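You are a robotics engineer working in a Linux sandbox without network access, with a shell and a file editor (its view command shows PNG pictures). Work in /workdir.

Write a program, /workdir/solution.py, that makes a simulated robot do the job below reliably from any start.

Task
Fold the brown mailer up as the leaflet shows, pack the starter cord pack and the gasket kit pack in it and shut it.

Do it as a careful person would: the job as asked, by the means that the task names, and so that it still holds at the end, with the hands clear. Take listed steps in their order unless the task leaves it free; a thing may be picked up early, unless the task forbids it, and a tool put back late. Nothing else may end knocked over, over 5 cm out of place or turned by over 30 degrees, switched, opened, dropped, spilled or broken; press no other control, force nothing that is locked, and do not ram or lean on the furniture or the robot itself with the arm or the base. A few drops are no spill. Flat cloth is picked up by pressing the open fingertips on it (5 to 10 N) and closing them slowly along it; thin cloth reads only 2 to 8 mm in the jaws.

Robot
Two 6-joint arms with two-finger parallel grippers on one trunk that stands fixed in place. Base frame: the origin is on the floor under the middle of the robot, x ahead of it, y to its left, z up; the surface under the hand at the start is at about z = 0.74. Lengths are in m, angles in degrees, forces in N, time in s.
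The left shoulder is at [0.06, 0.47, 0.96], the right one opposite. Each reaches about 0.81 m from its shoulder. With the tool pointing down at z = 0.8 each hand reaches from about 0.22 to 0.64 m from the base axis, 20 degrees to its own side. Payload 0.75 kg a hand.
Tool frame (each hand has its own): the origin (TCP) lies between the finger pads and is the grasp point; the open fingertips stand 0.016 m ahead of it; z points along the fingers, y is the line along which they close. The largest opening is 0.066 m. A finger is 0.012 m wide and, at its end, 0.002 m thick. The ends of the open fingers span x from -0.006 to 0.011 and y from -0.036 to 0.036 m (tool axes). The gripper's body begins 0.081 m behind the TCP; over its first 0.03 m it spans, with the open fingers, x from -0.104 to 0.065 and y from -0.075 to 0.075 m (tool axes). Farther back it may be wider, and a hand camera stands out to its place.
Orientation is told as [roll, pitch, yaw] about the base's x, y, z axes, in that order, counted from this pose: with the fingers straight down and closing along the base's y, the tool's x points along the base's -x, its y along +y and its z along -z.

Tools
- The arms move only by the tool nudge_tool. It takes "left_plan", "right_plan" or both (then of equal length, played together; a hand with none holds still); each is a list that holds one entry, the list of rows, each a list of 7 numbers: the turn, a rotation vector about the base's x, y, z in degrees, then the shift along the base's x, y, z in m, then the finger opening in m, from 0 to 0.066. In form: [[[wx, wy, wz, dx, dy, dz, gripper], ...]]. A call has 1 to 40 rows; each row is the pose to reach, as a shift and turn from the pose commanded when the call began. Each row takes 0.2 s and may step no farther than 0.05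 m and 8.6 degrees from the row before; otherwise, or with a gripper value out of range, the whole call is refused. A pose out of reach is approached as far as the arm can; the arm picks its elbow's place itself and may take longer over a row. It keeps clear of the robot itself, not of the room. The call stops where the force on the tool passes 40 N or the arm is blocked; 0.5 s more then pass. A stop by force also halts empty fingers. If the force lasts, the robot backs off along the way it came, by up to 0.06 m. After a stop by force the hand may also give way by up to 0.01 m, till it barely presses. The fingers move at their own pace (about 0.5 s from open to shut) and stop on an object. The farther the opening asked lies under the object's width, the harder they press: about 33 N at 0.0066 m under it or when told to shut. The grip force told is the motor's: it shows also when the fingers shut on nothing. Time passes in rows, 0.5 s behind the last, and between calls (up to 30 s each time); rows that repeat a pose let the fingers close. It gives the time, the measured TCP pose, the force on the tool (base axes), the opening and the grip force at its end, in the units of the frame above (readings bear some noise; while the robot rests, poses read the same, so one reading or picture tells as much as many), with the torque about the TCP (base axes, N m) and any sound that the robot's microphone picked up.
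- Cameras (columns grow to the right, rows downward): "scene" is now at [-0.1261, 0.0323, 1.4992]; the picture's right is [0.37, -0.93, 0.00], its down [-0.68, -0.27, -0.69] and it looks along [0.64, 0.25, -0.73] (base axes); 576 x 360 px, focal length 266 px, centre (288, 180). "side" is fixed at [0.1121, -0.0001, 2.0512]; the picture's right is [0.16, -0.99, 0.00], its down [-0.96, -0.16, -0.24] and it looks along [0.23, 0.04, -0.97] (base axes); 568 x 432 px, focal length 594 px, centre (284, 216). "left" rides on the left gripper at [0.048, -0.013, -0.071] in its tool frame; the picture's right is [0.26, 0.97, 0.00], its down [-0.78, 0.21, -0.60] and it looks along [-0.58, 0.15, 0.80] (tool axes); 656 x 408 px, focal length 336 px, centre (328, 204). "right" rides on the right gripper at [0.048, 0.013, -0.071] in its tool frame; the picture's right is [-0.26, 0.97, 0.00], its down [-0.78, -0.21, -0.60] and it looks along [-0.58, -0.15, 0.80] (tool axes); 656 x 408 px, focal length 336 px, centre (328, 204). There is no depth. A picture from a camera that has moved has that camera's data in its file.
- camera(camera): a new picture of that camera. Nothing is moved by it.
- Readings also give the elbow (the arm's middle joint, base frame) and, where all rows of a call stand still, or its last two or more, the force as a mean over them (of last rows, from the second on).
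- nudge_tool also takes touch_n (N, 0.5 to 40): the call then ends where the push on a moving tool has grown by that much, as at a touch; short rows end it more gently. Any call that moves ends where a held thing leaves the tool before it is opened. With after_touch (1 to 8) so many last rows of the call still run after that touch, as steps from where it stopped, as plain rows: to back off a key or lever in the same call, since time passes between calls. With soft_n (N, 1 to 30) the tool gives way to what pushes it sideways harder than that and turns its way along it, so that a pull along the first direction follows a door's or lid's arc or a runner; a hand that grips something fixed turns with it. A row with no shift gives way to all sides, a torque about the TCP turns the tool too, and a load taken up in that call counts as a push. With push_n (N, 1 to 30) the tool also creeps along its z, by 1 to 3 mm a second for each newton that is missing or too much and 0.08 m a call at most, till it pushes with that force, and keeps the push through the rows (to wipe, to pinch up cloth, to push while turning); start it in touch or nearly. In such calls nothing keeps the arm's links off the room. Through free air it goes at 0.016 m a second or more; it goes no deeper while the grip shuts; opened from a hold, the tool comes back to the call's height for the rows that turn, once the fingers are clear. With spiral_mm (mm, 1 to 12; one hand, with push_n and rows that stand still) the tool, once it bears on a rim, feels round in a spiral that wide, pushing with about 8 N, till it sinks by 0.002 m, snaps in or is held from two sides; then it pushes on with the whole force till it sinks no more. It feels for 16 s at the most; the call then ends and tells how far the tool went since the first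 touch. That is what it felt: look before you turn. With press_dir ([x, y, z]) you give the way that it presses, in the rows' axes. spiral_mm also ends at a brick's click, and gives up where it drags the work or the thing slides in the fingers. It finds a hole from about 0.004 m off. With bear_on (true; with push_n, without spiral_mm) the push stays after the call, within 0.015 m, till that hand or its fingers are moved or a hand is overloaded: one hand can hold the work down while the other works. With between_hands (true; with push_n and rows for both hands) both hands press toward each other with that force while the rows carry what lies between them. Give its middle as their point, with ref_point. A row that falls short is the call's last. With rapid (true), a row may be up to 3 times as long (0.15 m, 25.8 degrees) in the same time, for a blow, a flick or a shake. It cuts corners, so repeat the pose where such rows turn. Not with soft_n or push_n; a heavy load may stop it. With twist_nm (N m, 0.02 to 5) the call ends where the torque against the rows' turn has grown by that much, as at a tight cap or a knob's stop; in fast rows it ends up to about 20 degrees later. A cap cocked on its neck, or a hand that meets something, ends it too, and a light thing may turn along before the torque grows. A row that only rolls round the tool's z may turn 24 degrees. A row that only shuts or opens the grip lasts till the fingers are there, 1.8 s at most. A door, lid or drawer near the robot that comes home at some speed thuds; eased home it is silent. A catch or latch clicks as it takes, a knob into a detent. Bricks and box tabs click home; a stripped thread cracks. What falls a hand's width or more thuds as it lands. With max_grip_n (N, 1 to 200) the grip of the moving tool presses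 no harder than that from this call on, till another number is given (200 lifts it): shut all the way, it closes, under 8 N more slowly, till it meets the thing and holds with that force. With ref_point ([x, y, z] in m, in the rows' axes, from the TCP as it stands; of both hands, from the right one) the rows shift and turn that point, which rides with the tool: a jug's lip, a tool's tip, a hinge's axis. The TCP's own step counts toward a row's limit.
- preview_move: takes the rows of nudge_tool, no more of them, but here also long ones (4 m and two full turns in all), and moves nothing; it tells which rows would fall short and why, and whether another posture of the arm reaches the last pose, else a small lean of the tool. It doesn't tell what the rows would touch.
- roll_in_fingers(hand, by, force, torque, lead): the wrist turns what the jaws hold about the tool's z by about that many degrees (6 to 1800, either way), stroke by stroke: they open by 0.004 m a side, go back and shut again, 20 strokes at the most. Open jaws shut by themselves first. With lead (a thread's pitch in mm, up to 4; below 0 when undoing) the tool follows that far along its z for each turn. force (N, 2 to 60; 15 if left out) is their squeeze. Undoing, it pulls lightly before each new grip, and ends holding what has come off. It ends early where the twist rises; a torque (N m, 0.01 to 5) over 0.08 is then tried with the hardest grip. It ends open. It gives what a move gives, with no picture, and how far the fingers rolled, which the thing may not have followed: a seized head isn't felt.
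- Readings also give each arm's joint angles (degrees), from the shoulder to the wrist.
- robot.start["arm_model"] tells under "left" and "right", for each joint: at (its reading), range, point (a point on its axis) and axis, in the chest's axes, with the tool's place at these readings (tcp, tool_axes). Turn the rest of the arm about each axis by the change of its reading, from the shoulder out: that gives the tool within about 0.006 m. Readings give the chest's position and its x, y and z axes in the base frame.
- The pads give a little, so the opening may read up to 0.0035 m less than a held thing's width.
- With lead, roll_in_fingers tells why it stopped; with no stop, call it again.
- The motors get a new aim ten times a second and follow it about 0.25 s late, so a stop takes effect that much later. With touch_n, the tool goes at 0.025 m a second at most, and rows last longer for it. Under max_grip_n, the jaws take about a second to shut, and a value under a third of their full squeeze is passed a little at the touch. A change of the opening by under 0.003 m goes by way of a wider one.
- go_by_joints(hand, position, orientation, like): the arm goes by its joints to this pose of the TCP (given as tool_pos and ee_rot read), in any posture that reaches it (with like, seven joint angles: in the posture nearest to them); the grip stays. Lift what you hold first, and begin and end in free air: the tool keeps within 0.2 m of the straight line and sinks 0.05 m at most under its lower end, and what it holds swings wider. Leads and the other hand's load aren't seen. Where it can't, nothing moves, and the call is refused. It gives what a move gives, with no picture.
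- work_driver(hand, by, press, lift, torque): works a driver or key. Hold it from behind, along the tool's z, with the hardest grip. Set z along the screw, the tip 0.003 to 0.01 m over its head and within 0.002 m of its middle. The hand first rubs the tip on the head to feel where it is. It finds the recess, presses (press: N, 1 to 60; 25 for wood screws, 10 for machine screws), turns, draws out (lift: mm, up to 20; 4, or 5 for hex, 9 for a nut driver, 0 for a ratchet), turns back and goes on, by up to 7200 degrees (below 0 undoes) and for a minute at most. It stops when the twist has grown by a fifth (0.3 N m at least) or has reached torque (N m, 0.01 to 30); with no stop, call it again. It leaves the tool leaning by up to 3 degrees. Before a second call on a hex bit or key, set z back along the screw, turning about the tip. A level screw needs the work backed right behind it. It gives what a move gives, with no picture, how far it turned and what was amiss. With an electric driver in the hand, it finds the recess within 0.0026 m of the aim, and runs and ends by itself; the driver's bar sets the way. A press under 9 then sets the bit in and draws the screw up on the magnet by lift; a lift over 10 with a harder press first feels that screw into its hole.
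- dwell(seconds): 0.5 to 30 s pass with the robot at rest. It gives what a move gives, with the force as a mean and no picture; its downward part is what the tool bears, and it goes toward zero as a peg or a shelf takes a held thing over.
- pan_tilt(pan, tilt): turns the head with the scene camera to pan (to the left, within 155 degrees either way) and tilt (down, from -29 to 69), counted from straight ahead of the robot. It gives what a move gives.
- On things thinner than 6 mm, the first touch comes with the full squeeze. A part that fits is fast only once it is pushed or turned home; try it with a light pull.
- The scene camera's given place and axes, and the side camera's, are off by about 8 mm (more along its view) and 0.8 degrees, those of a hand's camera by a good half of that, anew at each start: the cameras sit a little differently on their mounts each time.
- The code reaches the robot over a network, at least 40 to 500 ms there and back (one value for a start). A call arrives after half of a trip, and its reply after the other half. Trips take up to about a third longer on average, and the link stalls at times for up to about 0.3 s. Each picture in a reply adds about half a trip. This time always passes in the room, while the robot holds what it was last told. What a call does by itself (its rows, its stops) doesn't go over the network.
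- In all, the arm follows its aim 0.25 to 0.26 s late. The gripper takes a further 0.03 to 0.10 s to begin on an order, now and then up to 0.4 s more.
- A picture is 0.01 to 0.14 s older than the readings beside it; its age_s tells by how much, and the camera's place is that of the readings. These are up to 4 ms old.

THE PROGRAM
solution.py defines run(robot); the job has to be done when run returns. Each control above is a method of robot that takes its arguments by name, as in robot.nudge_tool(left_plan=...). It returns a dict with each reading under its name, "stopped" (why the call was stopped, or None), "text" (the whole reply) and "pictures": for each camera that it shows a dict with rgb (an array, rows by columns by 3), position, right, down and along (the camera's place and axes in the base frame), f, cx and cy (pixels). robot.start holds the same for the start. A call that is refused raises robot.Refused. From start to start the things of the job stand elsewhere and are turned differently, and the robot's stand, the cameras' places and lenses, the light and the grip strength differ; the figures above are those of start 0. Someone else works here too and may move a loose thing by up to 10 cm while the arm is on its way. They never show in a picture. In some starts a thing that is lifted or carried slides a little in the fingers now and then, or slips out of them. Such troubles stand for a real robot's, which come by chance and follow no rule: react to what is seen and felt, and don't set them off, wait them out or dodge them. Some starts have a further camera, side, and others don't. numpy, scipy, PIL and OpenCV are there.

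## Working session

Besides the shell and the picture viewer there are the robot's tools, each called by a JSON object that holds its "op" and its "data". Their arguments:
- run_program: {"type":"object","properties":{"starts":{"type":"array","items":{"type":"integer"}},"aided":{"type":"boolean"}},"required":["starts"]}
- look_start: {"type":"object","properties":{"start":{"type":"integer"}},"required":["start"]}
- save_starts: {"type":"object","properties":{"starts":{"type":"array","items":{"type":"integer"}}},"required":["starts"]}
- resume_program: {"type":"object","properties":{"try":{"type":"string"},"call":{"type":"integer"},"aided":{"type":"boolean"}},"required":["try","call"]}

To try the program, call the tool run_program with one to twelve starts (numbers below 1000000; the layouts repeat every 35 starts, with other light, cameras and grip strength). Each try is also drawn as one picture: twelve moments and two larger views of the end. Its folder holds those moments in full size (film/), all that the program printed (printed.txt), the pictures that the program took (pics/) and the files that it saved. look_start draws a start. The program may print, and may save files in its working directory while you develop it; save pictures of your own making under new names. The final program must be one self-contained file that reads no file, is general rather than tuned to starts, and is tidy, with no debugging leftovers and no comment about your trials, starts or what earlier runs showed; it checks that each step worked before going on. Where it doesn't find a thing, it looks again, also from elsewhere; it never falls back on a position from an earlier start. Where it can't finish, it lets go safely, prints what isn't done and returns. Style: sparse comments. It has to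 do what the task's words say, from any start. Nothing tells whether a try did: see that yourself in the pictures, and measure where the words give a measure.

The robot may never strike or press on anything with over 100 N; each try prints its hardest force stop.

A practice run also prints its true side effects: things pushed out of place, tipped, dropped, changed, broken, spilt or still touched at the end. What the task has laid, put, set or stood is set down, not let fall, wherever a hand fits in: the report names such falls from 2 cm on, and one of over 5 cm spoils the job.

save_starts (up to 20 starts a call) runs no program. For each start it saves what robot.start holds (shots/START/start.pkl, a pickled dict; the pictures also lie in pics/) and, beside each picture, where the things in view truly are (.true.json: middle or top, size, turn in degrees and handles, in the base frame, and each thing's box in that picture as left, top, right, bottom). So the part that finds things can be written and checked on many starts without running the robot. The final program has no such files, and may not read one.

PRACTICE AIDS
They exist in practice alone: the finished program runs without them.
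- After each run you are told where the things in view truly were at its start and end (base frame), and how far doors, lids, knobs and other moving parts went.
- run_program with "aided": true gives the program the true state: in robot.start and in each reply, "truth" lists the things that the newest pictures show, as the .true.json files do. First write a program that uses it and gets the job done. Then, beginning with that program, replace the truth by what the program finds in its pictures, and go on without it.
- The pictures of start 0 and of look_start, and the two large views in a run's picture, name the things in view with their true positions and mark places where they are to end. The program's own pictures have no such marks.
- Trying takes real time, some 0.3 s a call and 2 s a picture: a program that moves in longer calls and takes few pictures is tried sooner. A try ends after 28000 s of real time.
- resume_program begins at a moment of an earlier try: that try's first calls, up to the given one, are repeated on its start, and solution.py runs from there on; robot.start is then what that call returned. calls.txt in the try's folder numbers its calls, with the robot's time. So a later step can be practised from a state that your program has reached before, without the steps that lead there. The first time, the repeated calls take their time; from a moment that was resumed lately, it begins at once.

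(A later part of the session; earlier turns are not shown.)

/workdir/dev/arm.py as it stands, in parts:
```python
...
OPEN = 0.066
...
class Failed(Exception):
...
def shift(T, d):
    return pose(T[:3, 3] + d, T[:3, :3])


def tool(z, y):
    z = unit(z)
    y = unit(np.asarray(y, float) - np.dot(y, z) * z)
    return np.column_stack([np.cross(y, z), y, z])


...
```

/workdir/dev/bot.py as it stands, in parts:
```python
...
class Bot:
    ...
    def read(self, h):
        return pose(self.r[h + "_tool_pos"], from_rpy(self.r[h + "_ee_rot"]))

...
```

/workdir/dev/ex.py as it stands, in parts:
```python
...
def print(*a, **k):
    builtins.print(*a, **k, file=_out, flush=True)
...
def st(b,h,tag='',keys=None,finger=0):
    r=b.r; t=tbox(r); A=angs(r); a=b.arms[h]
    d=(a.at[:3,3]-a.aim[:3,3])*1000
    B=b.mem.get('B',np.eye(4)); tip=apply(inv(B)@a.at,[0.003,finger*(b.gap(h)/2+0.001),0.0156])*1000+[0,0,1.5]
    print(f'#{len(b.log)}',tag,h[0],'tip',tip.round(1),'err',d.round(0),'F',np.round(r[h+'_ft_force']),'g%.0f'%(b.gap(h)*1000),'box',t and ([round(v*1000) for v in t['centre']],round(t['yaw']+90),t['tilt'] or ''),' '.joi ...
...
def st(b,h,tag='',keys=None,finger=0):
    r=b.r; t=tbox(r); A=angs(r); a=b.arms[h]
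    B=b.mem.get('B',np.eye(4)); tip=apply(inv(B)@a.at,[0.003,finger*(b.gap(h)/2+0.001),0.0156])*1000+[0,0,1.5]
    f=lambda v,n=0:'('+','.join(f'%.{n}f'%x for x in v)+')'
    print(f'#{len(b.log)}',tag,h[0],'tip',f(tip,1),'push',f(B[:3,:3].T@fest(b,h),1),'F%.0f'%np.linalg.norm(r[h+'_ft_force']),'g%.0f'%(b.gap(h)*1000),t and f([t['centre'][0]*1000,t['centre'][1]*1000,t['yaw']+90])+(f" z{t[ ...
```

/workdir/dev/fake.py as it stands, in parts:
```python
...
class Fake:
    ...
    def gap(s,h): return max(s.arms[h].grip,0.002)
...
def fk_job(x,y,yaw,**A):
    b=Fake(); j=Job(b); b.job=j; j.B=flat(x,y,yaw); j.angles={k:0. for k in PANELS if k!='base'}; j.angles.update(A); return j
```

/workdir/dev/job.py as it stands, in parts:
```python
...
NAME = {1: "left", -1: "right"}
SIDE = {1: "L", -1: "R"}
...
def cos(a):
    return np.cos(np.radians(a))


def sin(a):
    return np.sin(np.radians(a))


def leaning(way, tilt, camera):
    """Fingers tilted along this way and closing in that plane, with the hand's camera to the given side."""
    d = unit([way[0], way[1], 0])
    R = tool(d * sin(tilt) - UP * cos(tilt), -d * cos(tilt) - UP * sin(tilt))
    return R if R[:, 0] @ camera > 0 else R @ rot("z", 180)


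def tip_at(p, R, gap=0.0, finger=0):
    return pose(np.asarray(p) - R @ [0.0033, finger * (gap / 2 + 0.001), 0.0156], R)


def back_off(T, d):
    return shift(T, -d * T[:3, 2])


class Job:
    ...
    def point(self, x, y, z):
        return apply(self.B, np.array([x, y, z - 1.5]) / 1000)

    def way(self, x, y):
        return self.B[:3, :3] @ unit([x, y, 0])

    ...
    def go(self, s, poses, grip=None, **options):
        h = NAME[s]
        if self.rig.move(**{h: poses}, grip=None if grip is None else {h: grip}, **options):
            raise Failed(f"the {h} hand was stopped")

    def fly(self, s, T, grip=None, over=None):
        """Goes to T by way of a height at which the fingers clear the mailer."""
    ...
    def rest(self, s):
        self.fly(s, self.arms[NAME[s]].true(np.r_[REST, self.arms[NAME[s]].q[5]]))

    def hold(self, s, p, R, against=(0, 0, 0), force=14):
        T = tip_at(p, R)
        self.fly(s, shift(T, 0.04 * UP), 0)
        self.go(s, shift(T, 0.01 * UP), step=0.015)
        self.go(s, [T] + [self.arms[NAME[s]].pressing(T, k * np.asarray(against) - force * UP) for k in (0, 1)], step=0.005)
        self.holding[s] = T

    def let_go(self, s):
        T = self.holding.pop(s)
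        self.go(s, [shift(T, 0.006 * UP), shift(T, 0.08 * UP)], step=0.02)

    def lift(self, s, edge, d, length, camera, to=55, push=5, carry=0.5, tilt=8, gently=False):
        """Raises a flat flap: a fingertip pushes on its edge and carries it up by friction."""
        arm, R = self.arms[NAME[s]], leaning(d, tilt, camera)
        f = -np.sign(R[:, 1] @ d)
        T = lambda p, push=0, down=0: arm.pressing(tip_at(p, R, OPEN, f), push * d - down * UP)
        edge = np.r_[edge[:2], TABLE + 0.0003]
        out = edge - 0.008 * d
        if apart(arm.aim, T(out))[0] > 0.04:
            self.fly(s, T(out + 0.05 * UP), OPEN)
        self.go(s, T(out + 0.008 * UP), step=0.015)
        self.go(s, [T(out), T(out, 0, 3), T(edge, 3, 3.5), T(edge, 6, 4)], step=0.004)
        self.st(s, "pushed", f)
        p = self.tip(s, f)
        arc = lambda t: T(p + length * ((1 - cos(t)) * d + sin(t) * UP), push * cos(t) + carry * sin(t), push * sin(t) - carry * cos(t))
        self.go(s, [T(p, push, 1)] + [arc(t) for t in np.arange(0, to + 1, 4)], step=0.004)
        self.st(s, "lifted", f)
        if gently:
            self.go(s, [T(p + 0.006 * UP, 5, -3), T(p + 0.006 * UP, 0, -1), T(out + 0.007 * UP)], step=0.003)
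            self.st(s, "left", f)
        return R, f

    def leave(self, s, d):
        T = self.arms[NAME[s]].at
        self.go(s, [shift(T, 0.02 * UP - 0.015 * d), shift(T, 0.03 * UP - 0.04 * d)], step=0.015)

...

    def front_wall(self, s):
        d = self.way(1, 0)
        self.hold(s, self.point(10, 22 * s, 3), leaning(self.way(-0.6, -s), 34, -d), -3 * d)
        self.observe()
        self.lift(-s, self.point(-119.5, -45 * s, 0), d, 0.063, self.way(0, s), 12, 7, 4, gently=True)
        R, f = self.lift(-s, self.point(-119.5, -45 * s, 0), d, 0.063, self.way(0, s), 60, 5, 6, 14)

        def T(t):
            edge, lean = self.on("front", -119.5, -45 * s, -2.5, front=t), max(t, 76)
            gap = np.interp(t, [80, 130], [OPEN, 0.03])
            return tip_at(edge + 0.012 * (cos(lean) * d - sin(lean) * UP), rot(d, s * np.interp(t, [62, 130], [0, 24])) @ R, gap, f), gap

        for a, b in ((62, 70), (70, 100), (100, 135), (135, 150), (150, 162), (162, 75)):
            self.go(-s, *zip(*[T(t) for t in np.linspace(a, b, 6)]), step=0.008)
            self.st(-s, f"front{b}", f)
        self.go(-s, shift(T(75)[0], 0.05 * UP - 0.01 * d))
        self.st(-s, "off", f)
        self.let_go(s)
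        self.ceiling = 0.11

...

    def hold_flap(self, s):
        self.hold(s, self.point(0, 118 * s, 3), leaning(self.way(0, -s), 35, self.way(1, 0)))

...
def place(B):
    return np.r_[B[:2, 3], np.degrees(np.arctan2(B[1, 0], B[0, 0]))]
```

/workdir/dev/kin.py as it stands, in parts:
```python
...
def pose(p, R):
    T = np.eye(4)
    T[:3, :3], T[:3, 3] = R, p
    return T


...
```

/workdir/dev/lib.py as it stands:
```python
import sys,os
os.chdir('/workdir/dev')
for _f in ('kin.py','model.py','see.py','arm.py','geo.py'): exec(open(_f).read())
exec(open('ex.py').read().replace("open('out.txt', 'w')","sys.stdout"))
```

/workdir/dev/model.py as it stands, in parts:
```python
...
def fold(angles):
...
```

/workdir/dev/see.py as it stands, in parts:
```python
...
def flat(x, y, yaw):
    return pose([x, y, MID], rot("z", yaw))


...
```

```bash
cd /workdir/dev; python3 - <<'E'
s=open('job.py').read()
a=s.index('    def front_wall'); b=s.index('    def hold_flap')
s=s[:a]+'''    def wall(self, e, s, goal):
        """Raises the back (e = 1) or front wall by the ear on side s, and brings the mailer to the goal on the way."""
        wall = "back" if e > 0 else "front"
        ear = wall[0] + "ear" + SIDE[s]

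        def handle(B, t):
            R = tool([-e * sin(38), -s * cos(38), 0], [0, 0, e * s])
            bend = np.interp(t, [0, 30, 60, 90, 120, 150], [50, 38, 22, 0, -18, -27])
            return B @ fold({wall: t, ear: bend})[ear] @ pose(np.array([96 * e, 129 * s, 0]) / 1000, R)

        self.hold(-s, self.point(35 * e, -35 * s, 3), leaning(self.way(0.3 * e, s), 25, self.way(-1, 0)))
        self.observe()
        self.lift(s, self.point(82 * e, 141.5 * s, 0), self.way(0, -s), 0.0515, self.way(-1, 0))
        self.leave(s, self.way(0, -s))
        self.observe()
        H = handle(self.B, 0)
        under = lambda y, z: tip_at(self.point(88 * e, y * s, z), H[:3, :3], OPEN, -e * s)
        self.fly(s, under(170, 50))
        self.go(s, [under(155, 7), under(132, 6), shift(H, e * s * H[:3, 1] * 0.031)], step=0.01)
        self.go(s, [H], [0], step=0.006, hold=3)
        self.st(s, "gripped")
        if self.rig.gap(NAME[s]) < 0.001:
            raise Failed("no ear")
        self.let_go(-s)
        self.rest(-s)
        start = place(self.B)
        at = lambda t: flat(*(start + (goal - start) * np.clip((t - 20) / 120, 0, 1)))
        for a, b in ((0, 90), (90, 135), (135, 152)):
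            self.go(s, [handle(at(t), t) for t in np.linspace(a, b, 10)[1:]], step=0.01, turn=6)
            self.st(s, f"{wall}{b}")
        self.go(s, [handle(at(180), t) for t in np.linspace(152, 108, 6)[1:]], step=0.01, turn=6)
        self.st(s, "return")
        H = handle(at(180), 108)
        self.go(s, H, 0.04, hold=2)
        self.go(s, back_off(H, 0.06))
        self.st(s, "off")
        self.B, self.angles[wall], self.ceiling = at(180), 75, 0.11
        self.rest(s)

'''+s[b:]
s=s.replace("to=55, push=5, carry=0.5, tilt=8, gently=False","to=55, push=5, carry=0.5, tilt=8")
a=s.index('        if gently'); b=s.index('        return R, f')
s=s[:a]+s[b:]
open('job.py','w').write(s)
E
cat > t25.py <<'E'
from fake import *
j=fk_job(.33,.02,35); j.wall(-1,-1,np.array([.33,.02,35])); j.rig.box=True; j.rig.skip=('base','back','lid','tuck','bearL','wingL','wingR','bearR');j.wall(1,1,np.array([.38,0,0.]))
print()
j=fk_job(.33,.02,35); j.wall(1,1,np.array([.38,0,-35])); j.rig.box=True; j.rig.skip=('base','front','fearL','fearR');j.wall(-1,1,np.array([.38,0,0.]))
E
python3 t25.py
```

```text
pushed  l:q3>107 q4 1..18 q5 14..59 q6 39..68 r:q3>99 q4 1..12 q5 44..61 q6 5..31 | l:cam/plate:24
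lifted  r:q3>97 q4 11..12 q5 43..49 q6 8..12 | 
gripped  r:q3>98 q4 10..141 q5 37..53 q6 -114..11 | r:body/table:11 r:cam/table:24
front90  l:q3>107 q4 0..17 q5 15..62 q6 63..71 r:q3>95 q4 60..117 q5 35..65 q6 -88..46 | r:d405/table:8 r:body/table:21
front135  r:q3>76 q4 47..59 q5 66..78 q6 52..108 | r:d405/table:7 r:body/table:24
front152  r:q3>60 q4 44..46 q5 80..92 q6 110..129 | r:body/table:14
return  r:q3>69 q4 45..56 q5 67..84 q6 70..118 | r:d405/table:11 r:body/table:19
off  r:q3>89 q4 52..56 q5 67..74 q6 70..73 | r:d405/table:11
pushed  r:q3>68 q4 0..51 q5 49..76 q6 13..76 l:q3>109 q4 0..2 q5 29..58 q6 74..82 | r:f-/outerR:15 r:cam/front:15 l:f+/outerL:17 r:cam/fearR:19 l:f-/outerL:20
lifted  l:q3>104 q4 2..2 q5 31..40 q6 82..82 | l:f+/outerL:19
gripped  l:q3>107 q4 2..79 q5 40..57 q6 82..167 | l:body/table:11 l:cam/table:24
back90  r:q3>68 q4 0..29 q5 49..62 q6 13..19 l:q3>123 q4 86..126 q5 30..45 q6 26..147 | l:d405/table:8 l:body/table:21
back135  l:q3>117 q4 105..115 q5 31..38 q6 -24..21 | l:d405/table:7 l:body/table:24
back152  l:q3>117 q4 115..141 q5 31..32 q6 -62..-27 | l:body/table:14
return  l:q3>106 q4 87..124 q5 31..42 q6 -40..24 | l:d405/table:11 l:body/table:19
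off  l:q3>106 q4 81..87 q5 42..45 q6 24..26 | l:d405/table:11

pushed  r:q3>70 q4 2..29 q5 49..62 q6 13..34 l:q3>111 q4 0..2 q5 29..59 q6 43..81 | 
lifted  l:q3>104 q4 2..2 q5 31..40 q6 82..82 | 
gripped  l:q3>107 q4 2..79 q5 40..56 q6 82..165 | l:body/table:11 l:cam/table:24
back90  r:q3>69 q4 0..29 q5 49..62 q6 13..18 l:q3>101 q4 78..97 q5 33..49 q6 48..147 | l:d405/table:8 l:body/table:21
back135  l:q3>74 q4 60..75 q5 51..59 q6 7..44 | l:d405/table:7 l:body/table:24
back152  l:q3>73 q4 61..71 q5 52..59 q6 -21..4 | l:body/table:14
return  l:q3>44 q4 52..63 q5 57..80 q6 -5..47 | l:d405/table:11 l:body/table:19
off  l:q3>42 q4 50..52 q5 80..86 q6 47..48 | l:d405/table:11
pushed  l:q3>42 q4 0..50 q5 48..88 q6 -0..51 r:q3>95 q4 1..18 q5 21..58 q6 24..67 | r:d405/lid:-1 r:d405/wingR:-1 r:d405/back:1 r:d405/tuck:1 r:d405/bearR:9
lifted  l:q3>93 q4 11..12 q5 47..52 q6 2..6 | l:f+/outerL:21
gripped  l:q3>93 q4 10..126 q5 37..60 q6 -107..5 | l:body/table:11 l:cam/table:24
front90  r:q3>95 q4 0..17 q5 22..62 q6 60..67 l:q3>106 q4 67..103 q5 37..53 q6 -80..39 | r:d405/lid:-1 r:d405/tuck:-0 r:d405/wingR:1 l:d405/table:8 l:body/table:21
front135  l:q3>111 q4 75..81 q5 47..51 q6 45..101 | l:d405/table:7 l:body/table:24
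front152  l:q3>103 q4 67..74 q5 51..60 q6 104..123 | l:body/table:14 l:body/innerL:24
return  l:q3>108 q4 71..98 q5 43..54 q6 55..112 | l:d405/table:11 l:body/table:19
off  l:q3>123 q4 88..98 q5 43..46 q6 55..60 | l:d405/table:11
```

```bash
cd /workdir/dev; wc -l *.py; cat build.sh
```

```text
    11 aid.py
    16 an.py
   222 arm.py
   105 bot.py
    17 e1.py
    46 e10.py
    26 e11.py
    46 e12.py
     7 e13.py
    10 e14.py
    22 e15.py
     8 e16.py
    26 e17.py
    31 e2.py
    23 e3.py
    25 e4.py
    25 e5.py
    43 e6.py
    20 e7.py
    50 e8.py
    18 e9.py
    55 ex.py
    37 fake.py
    38 geo.py
   211 job.py
    74 kin.py
     4 lib.py
    81 model.py
    23 prim.py
   120 see.py
    13 sheet.py
    13 t1.py
    30 t10.py
    29 t11.py
    17 t12.py
    11 t13.py
    13 t14.py
    13 t15.py
    12 t16.py
     6 t17.py
     9 t18.py
    15 t19.py
    60 t2.py
    10 t20.py
    22 t21.py
    10 t22.py
     9 t23.py
     9 t24.py
     4 t25.py
    10 t26.py
    28 t27.py
    18 t3.py
    32 t4.py
    19 t5.py
    21 t6.py
    28 t7.py
    69 t8.py
    35 t9.py
  2005 total
#!/bin/bash
cd /workdir/dev; cat "$@" > ../solution.py; python3 -m py_compile ../solution.py
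```

```bash
cd /workdir/dev; cat kin.py model.py arm.py
```

```text
import numpy as np
from scipy.spatial.transform import Rotation as Rot

DOWN = np.diag([-1.0, 1.0, -1.0])
SIGN = {"left": 1.0, "right": -1.0}
UPPER, FORE, HAND = np.hypot(0.3, 0.06), 0.3, 0.2
KINK = np.degrees(np.arctan2(0.06, 0.3))


def unit(v):
    v = np.asarray(v, float)
    return v / np.linalg.norm(v)


def rot(axis, deg):
    axis = np.eye(3)["xyz".index(axis)] if isinstance(axis, str) else unit(axis)
    return Rot.from_rotvec(axis * np.radians(deg)).as_matrix()


def from_rpy(rpy):
    return Rot.from_euler("xyz", rpy, degrees=True).as_matrix() @ DOWN


def to_rpy(R):
    return Rot.from_matrix(R @ DOWN).as_euler("xyz", degrees=True)


def pose(p, R):
    T = np.eye(4)
    T[:3, :3], T[:3, 3] = R, p
    return T


def shoulder(hand):
    return np.array([0.06, 0.47 * SIGN[hand], 0.96])


def fk(hand, q):
    s = -SIGN[hand]
    R1 = rot("z", s * q[0])
    R2 = R1 @ rot("y", q[1])
    e = shoulder(hand) + R2 @ [0.06, 0, 0.3]
    R3 = R2 @ rot("y", q[2])
    w = e + R3 @ [0, 0, FORE]
    R6 = R3 @ rot("z", s * q[3]) @ rot("y", q[4]) @ rot("z", s * q[5])
    return pose(w + R6 @ [0, 0, HAND], R6), e, w


def ik(hand, T, flip=False):
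    s = -SIGN[hand]
    d = T[:3, 3] - HAND * T[:3, 2] - shoulder(hand)
    r, L = np.hypot(d[0], d[1]), np.linalg.norm(d)
    if L >= UPPER + FORE:
        return None
    q1 = s * np.degrees(np.arctan2(d[1], d[0]))
    a = np.degrees(np.arccos((UPPER**2 + L**2 - FORE**2) / (2 * UPPER * L)))
    b = np.degrees(np.arccos((L**2 - UPPER**2 - FORE**2) / (2 * UPPER * FORE)))
    q2 = np.degrees(np.arctan2(r, d[2])) - a - KINK
    q3 = b + KINK
    W = (rot("z", s * q1) @ rot("y", q2 + q3)).T @ T[:3, :3]
    u, v, w = Rot.from_matrix(W).as_euler("ZYZ", degrees=True)
    if flip:
        u, v, w = u - 180 * np.sign(u), -v, w - 180 * np.sign(w)
    return np.array([q1, q2, q3, s * u, v, s * w])


def jacobian(hand, q):
    s = -SIGN[hand]
    T, e, w = fk(hand, q)
    R1 = rot("z", s * q[0])
    R3 = R1 @ rot("y", q[1] + q[2])
    axes = [np.array([0, 0, s]), R1[:, 1], R1[:, 1], s * R3[:, 2], (R3 @ rot("z", s * q[3]))[:, 1], s * T[:3, 2]]
    at = [shoulder(hand)] * 2 + [e, w, w, w]
    return np.array([[*np.cross(a, T[:3, 3] - p), *a] for a, p in zip(axes, at)]).T
import cv2

THICK = 0.003


def _mirror(pts):
    return [(x, -y) for x, y in pts[::-1]]


def _panels():
    # name: parent, a point on the crease, its axis, outline in the flat blank (mm)
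    notch = [(-119.5 + 10 * np.cos(a), 10 * np.sin(a)) for a in np.radians([90, 54, 18, -18, -54, -90])]
    corner = [(263.5 + 22 * np.sin(a), 55 + 22 * np.cos(a)) for a in np.radians([0, 22.5, 45, 67.5, 90])]
    P = {
        "base": (None, None, None, [(-56.5, -93.2), (56.5, -93.2), (56.5, 93.2), (-56.5, 93.2)]),
        "front": ("base", (-56.5, 0), (0, 1, 0), [(-56.5, -90), (-56.5, 90), (-119.5, 90)] + notch + [(-119.5, -90)]),
        "back": ("base", (56.5, 0), (0, -1, 0), [(56.5, -90), (119.6, -90), (119.6, 90), (56.5, 90)]),
        "lid": ("back", (119.6, 0), (0, -1, 0), [(119.6, -82), (229.3, -82), (229.3, 82), (119.6, 82)]),
        "tuck": ("lid", (229.3, 0), (0, -1, 0), [(229.3, -77)] + _mirror(corner)[::-1] + corner[::-1] + [(229.3, 77)]),
    }
    ear = [(59.5, 90), (117.3, 90), (115.5, 116), (101, 141.5), (62.8, 141.5), (59.5, 138)]
    sides = {
        "fear": ("front", 90, [(-x, y) for x, y in ear[::-1]]),
        "bear": ("back", 90, ear),
        "outer": ("base", 93.2, [(-57.5, 93.2), (57.5, 93.2), (57.5, 156.3), (-57.5, 156.3)]),
        "top": ("outer", 156.3, [(-53.4, 156.3), (53.4, 156.3), (53.4, 163.2), (-53.4, 163.2)]),
        "inner": ("top", 163.2, [(-53.4, 163.2), (53.4, 163.2), (50.5, 223.4), (-50.5, 223.4)]),
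        "wing": ("lid", 82, [(121.5, 82), (221.5, 82), (203, 135), (168, 135), (152, 125.7), (136, 112), (125, 96)]),
    }
    for name, (parent, y, pts) in sides.items():
        for side, s in (("L", 1), ("R", -1)):
            P[name + side] = (parent + side if parent in sides else parent, (0, s * y), (s, 0, 0), pts if s > 0 else _mirror(pts))
    out = {}
    for k, (parent, at, axis, pts) in P.items():
        pts = np.array(pts, float) / 1000
        if np.sum(pts[:, 0] * np.roll(pts[:, 1], -1) - pts[:, 1] * np.roll(pts[:, 0], -1)) < 0:
            pts = pts[::-1]
        out[k] = (parent, at and np.array([*at, 0.0]) / 1000, axis, np.column_stack([pts, np.zeros(len(pts))]))
    return out


PANELS = _panels()
SLOTS = [np.array([(x + dx, y + dy, 0) for dx, dy in ((-12, -2.3), (-12, 2.3), (12, 2.3), (12, -2.3))]) / 1000 for x in (-30, 30) for y in (-86.4, 86.4)]


def fold(angles):
    T = {"base": np.eye(4)}
    for k, (parent, at, axis, _) in PANELS.items():
        if parent:
            R = rot(axis, angles.get(k, 0.0))
            T[k] = T[parent] @ pose(at - R @ at, R)
    return T


def apply(T, X):
    return np.asarray(X) @ T[:3, :3].T + T[:3, 3]


def inv(T):
    return pose(-T[:3, :3].T @ T[:3, 3], T[:3, :3].T)


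def twist(v):
    return pose(v[3:6], Rot.from_rotvec(v[:3]).as_matrix())


def rim_points(spacing=0.004):
    X, N, K = [], [], []
    polys = [(k, p[3]) for k, p in PANELS.items()]
    flat = [(p[:, :2] * 1000).astype(np.float32) for _, p in polys]
    for k, pts in polys + [("base", s) for s in SLOTS]:
        slot = any(pts is s for s in SLOTS)
        for a, b in zip(pts, np.roll(pts, -1, 0)):
            L = np.linalg.norm(b - a)
            n = np.array([b[1] - a[1], a[0] - b[0], 0]) / L
            m = max(1, int(L / spacing))
            for t in (np.arange(m) + 0.5) / m:
                x = a + t * (b - a)
                if slot or all(cv2.pointPolygonTest(f, tuple((x + d * n)[:2] * 1000), False) < 0 for f in flat for d in (0.001, 0.004)):
                    X.append(x), N.append(n), K.append(k)
    return np.array(X), np.array(N), np.array(K)
import pickle
HANDS = ("left", "right")
OPEN = 0.066
STICK = np.array([0.15, 1.02, 0.48, 0.17, 0.24, 0.21])
SPRING = np.array([130, 265, 227, 35, 37, 10.4])
LIMITS = np.array([(-170, 170), (-100, 68), (20, 175), (-170, 170), (8, 122), (-172, 172)])


class Failed(Exception):
    pass


def between(A, B, t):
    turn = Rot.from_matrix(B[:3, :3] @ A[:3, :3].T).as_rotvec()
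    return pose(A[:3, 3] + t * (B[:3, 3] - A[:3, 3]), Rot.from_rotvec(t * turn).as_matrix() @ A[:3, :3])


def apart(A, B):
    return np.linalg.norm(B[:3, 3] - A[:3, 3]), np.degrees(Rot.from_matrix(B[:3, :3] @ A[:3, :3].T).magnitude())


def shift(T, d):
    return pose(T[:3, 3] + d, T[:3, :3])


def tool(z, y):
    z = unit(z)
    y = unit(np.asarray(y, float) - np.dot(y, z) * z)
    return np.column_stack([np.cross(y, z), y, z])


def sag(q):
    """Degrees by which gravity bends the shoulder and the elbow beyond their command."""
    up, fore = np.sin(np.radians([q[1] + KINK, q[1] + q[2]]))
    return np.array([0, 0.38 + 0.95 * up + 0.35 * fore, 0.33 * fore, -0.15, 0, 0])


class Arm:
    """One arm: its calibration, and the command that the robot holds for it."""

    def __init__(self, name):
        self.name, self.sign = name, SIGN[name]
        self.errors = np.zeros(12)
        self.mount = MOUNT[name]
        self.stick, self.bias = STICK.copy(), np.zeros(6)
        self.grip = OPEN
        self.cmd = self.aim = self.q = None

    def stand(self, errors=None):
        e, c = self.errors if errors is None else errors, shoulder(self.name)
        R = Rot.from_rotvec(e[6:9]).as_matrix()
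        return pose(c - R @ c + e[9:12], R)

    def true(self, q, errors=None):
        e = self.errors if errors is None else errors
        return self.stand(e) @ fk(self.name, q + e[:6])[0]

    def joints_for(self, T):
        q = ik(self.name, inv(self.stand()) @ T)
        return None if q is None else q - self.errors[:6]

    def reaches(self, T):
        q = self.joints_for(T)
        return q is not None and bool(np.all((q > LIMITS[:, 0]) & (q < LIMITS[:, 1])))

    def pressing(self, T, force):
        """The aim with which the tool, held up at T, pushes with this force."""
        q = self.joints_for(T)
        return self.true(q + np.degrees(jacobian(self.name, q)[:3].T @ force / SPRING))

    @property
    def at(self):
        return self.true(self.q)


class Rig:
    def __init__(self, robot):
        self.robot = robot
        self.arms = {h: Arm(h) for h in HANDS}
        self.mem = {}
        self.log = []
        self.note(robot.start)
        for h, a in self.arms.items():
            a.cmd, a.aim = self.told(h), a.at
        self.log = []
        if self.r["time"] > 0:
            import glob
            n, k = map(int, open("/workdir/dev/resume.txt").read().split()[:2])
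            L = [pickle.load(open(f, "rb"))[:k] for f in glob.glob(f"/workdir/runs/{n:03d}_*/lite.pkl")]
            self.log = L[0]
            arms, self.mem = pickle.loads(self.log[-1]["state"])
            for h in HANDS:
                self.arms[h].__dict__.update(arms[h], q=self.arms[h].q)
            print("resumed", n, k, self.r["time"], self.log[-1]["time"])

    def snap(self):
        if self.log:
            self.log[-1]["state"] = pickle.dumps(({h: a.__dict__ for h, a in self.arms.items()}, self.mem))

    def save(self):
        self.snap()
        pickle.dump(self.log, open("log.pkl", "wb"))
        pickle.dump([{k: v for k, v in e.items() if k not in ("pictures", "cam")} for e in self.log], open("lite.pkl", "wb"))

    def told(self, h):
        return pose(self.r[h + "_tool_pos"], from_rpy(self.r[h + "_ee_rot"]))

    def note(self, reply):
        self.r = reply
        self.log.append(dict(reply))
        for h, a in self.arms.items():
            read, q = np.delete(reply[h + "_joint angles"], 2), ik(h, self.told(h))
            a.q = q if q is not None and np.abs(q - read).max() < 0.7 else read
        return reply

    def gap(self, h):
        return self.r[h + "_finger_gap"]

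    def look(self, camera, tag=""):
        self.snap()
        r = self.robot.camera(camera=camera)
        self.log.append(dict(self.r, **{k: v for k, v in r.items() if k in ("pictures", "truth")}, tag=tag, cam=camera, time=self.r["time"] + 1e-3))
        self.r = dict(self.r, truth=r.get("truth"))
        view = View(r["pictures"][camera])
        if camera in HANDS:
            hide_fingers(view, self.arms[camera].mount, self.gap(camera))
        return view

    def head(self, pan, tilt):
        self.snap()
        self.note(self.robot.pan_tilt(pan=float(pan), tilt=float(tilt)))

    def jump(self, h, T):
        self.snap()
        a = self.arms[h]
        q = a.joints_for(T)
        C = fk(h, q)[0]
        self.note(self.robot.go_by_joints(hand=h, position=C[:3, 3].tolist(), orientation=to_rpy(C[:3, :3]).tolist(), like=np.insert(q, 2, 0.0).tolist()))
        a.cmd, a.aim = C, T

    def commands(self, h, poses):
        """The poses to command so that the true tool follows the given ones in spite of friction and sag."""
        a, out = self.arms[h], []
        last, way = a.q, np.zeros(6)
        for T in poses:
            q = a.joints_for(T)
            if q is None:
                raise Failed(f"the {h} hand can't reach {np.round(T[:3, 3], 3)}")
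            way = np.clip(way + (q - last) / 0.06, -1, 1)
            last = q
            out.append(fk(h, q + way * a.stick - sag(q) - a.bias)[0])
        return out

    def move(self, step=0.03, turn=7.0, hold=0, grip=None, by_joints=False, **options):
        """Takes the true tools through the poses given as left= and right=, with one opening for each or for all."""
        ways = {h: options.pop(h) for h in HANDS if h in options}
        ways = {h: [w] if isinstance(w, np.ndarray) else list(w) for h, w in ways.items()}
        count = len(next(iter(ways.values())))
        poses, gaps = {h: [self.arms[h].aim] for h in ways}, {h: [self.arms[h].grip] for h in ways}
        for k in range(count):
            ends = {h: (poses[h][-1], w[k]) for h, w in ways.items()}
            n = max(max(d / step, t / turn) for d, t in (apart(*e) for e in ends.values()))
            if by_joints:
                n = max(n, *(np.abs(self.arms[h].joints_for(A) - self.arms[h].joints_for(B)).max() / turn for h, (A, B) in ends.items()))
            n = max(1, int(np.ceil(n - 1e-6)))
            for h, (A, B) in ends.items():
                a, parts = self.arms[h], (np.arange(n) + 1) / n
                if by_joints:
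                    qa, qb = a.joints_for(A), a.joints_for(B)
                    poses[h] += [a.true(qa + (qb - qa) * t) for t in parts]
                else:
                    poses[h] += [between(A, B, t) for t in parts]
                g = (grip or {}).get(h, a.grip)
                gaps[h] += [g] * n if np.isscalar(g) else list(gaps[h][-1] + (g[k] - gaps[h][-1]) * parts)
        for g in gaps.values():
            for i in range(1, len(g) - 1):
                if min(abs(g[i] - g[i - 1]), abs(g[-1] - g[i]) or 1) < 0.0033:
                    g[i] = g[i - 1]
        poses, gaps = ({h: p[1:] + p[-1:] * hold for h, p in d.items()} for d in (poses, gaps))
        wanted = {h: [self.arms[h].cmd] + self.commands(h, p) for h, p in poses.items()}
        rows = []
        for i in range(len(next(iter(poses.values())))):
            n = int(max(max(d / 0.049, t / 8.4) for d, t in (apart(c[i], c[i + 1]) for c in wanted.values()))) + 1
            rows += [{h: (between(c[i], c[i + 1], (k + 1) / n), poses[h][i], gaps[h][i]) for h, c in wanted.items()} for k in range(n)]
        for i in range(0, len(rows), 40):
            if stopped := self.send(rows[i:i + 40], options):
                return stopped

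    def send(self, rows, options):
        self.snap()
        plans = {}
        for h in rows[0]:
            C = self.arms[h].cmd
            plans[h + "_plan"] = [[[*np.degrees(Rot.from_matrix(T[:3, :3] @ C[:3, :3].T).as_rotvec()).tolist(),
                                    *(T[:3, 3] - C[:3, 3]).tolist(), float(np.clip(g, 0, OPEN))] for T, _, g in (r[h] for r in rows)]]
        reply = self.note(self.robot.nudge_tool(**plans, **options))
        stopped = reply["stopped"] or next((line for line in reply["text"].splitlines() if "out of reach" in line), None)
        if stopped:
            print("STOP", stopped)
        for h in rows[0]:
            a = self.arms[h]
            a.cmd, a.aim, a.grip = (self.told(h), a.at, a.grip) if stopped else rows[-1][h]
        return stopped


def calibrate(arms, sights, blank):
    """Fits each arm's joint offsets and stand, and the blank's place, to sights of (hand, joints, M, information)."""
    spread = np.r_[3, 2, 3, 8, 3, 5, [0.006] * 3, [0.005] * 3]
    slack = np.diag([0.0012] * 3 + [0.0004] * 3) ** 2
    roots = [np.linalg.cholesky(np.linalg.inv(np.linalg.inv(info + 1e-3 * np.eye(6)) + slack)).T for _, _, _, info in sights]

    def misses(x):
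        B = flat(*x[24:])
        return [L @ untwist(M @ inv(B) @ arms[h].true(q, x[12 * HANDS.index(h):][:12]) @ arms[h].mount) for (h, q, M, _), L in zip(sights, roots)]

    def cost(x):
        return np.concatenate([m / (1 + m @ m / 40) ** 0.25 for m in misses(x)] + [x[:24] / np.tile(spread, 2), (x[24:] - blank) / [0.05, 0.05, 10]])

    x = least_squares(cost, np.r_[arms["left"].errors, arms["right"].errors, blank], x_scale=np.r_[spread, spread, 0.01, 0.01, 2]).x
    for i, h in enumerate(HANDS):
        arms[h].errors = x[12 * i:12 * i + 12]
    return x[24:], np.array([np.linalg.norm(m) for m in misses(x)])
```

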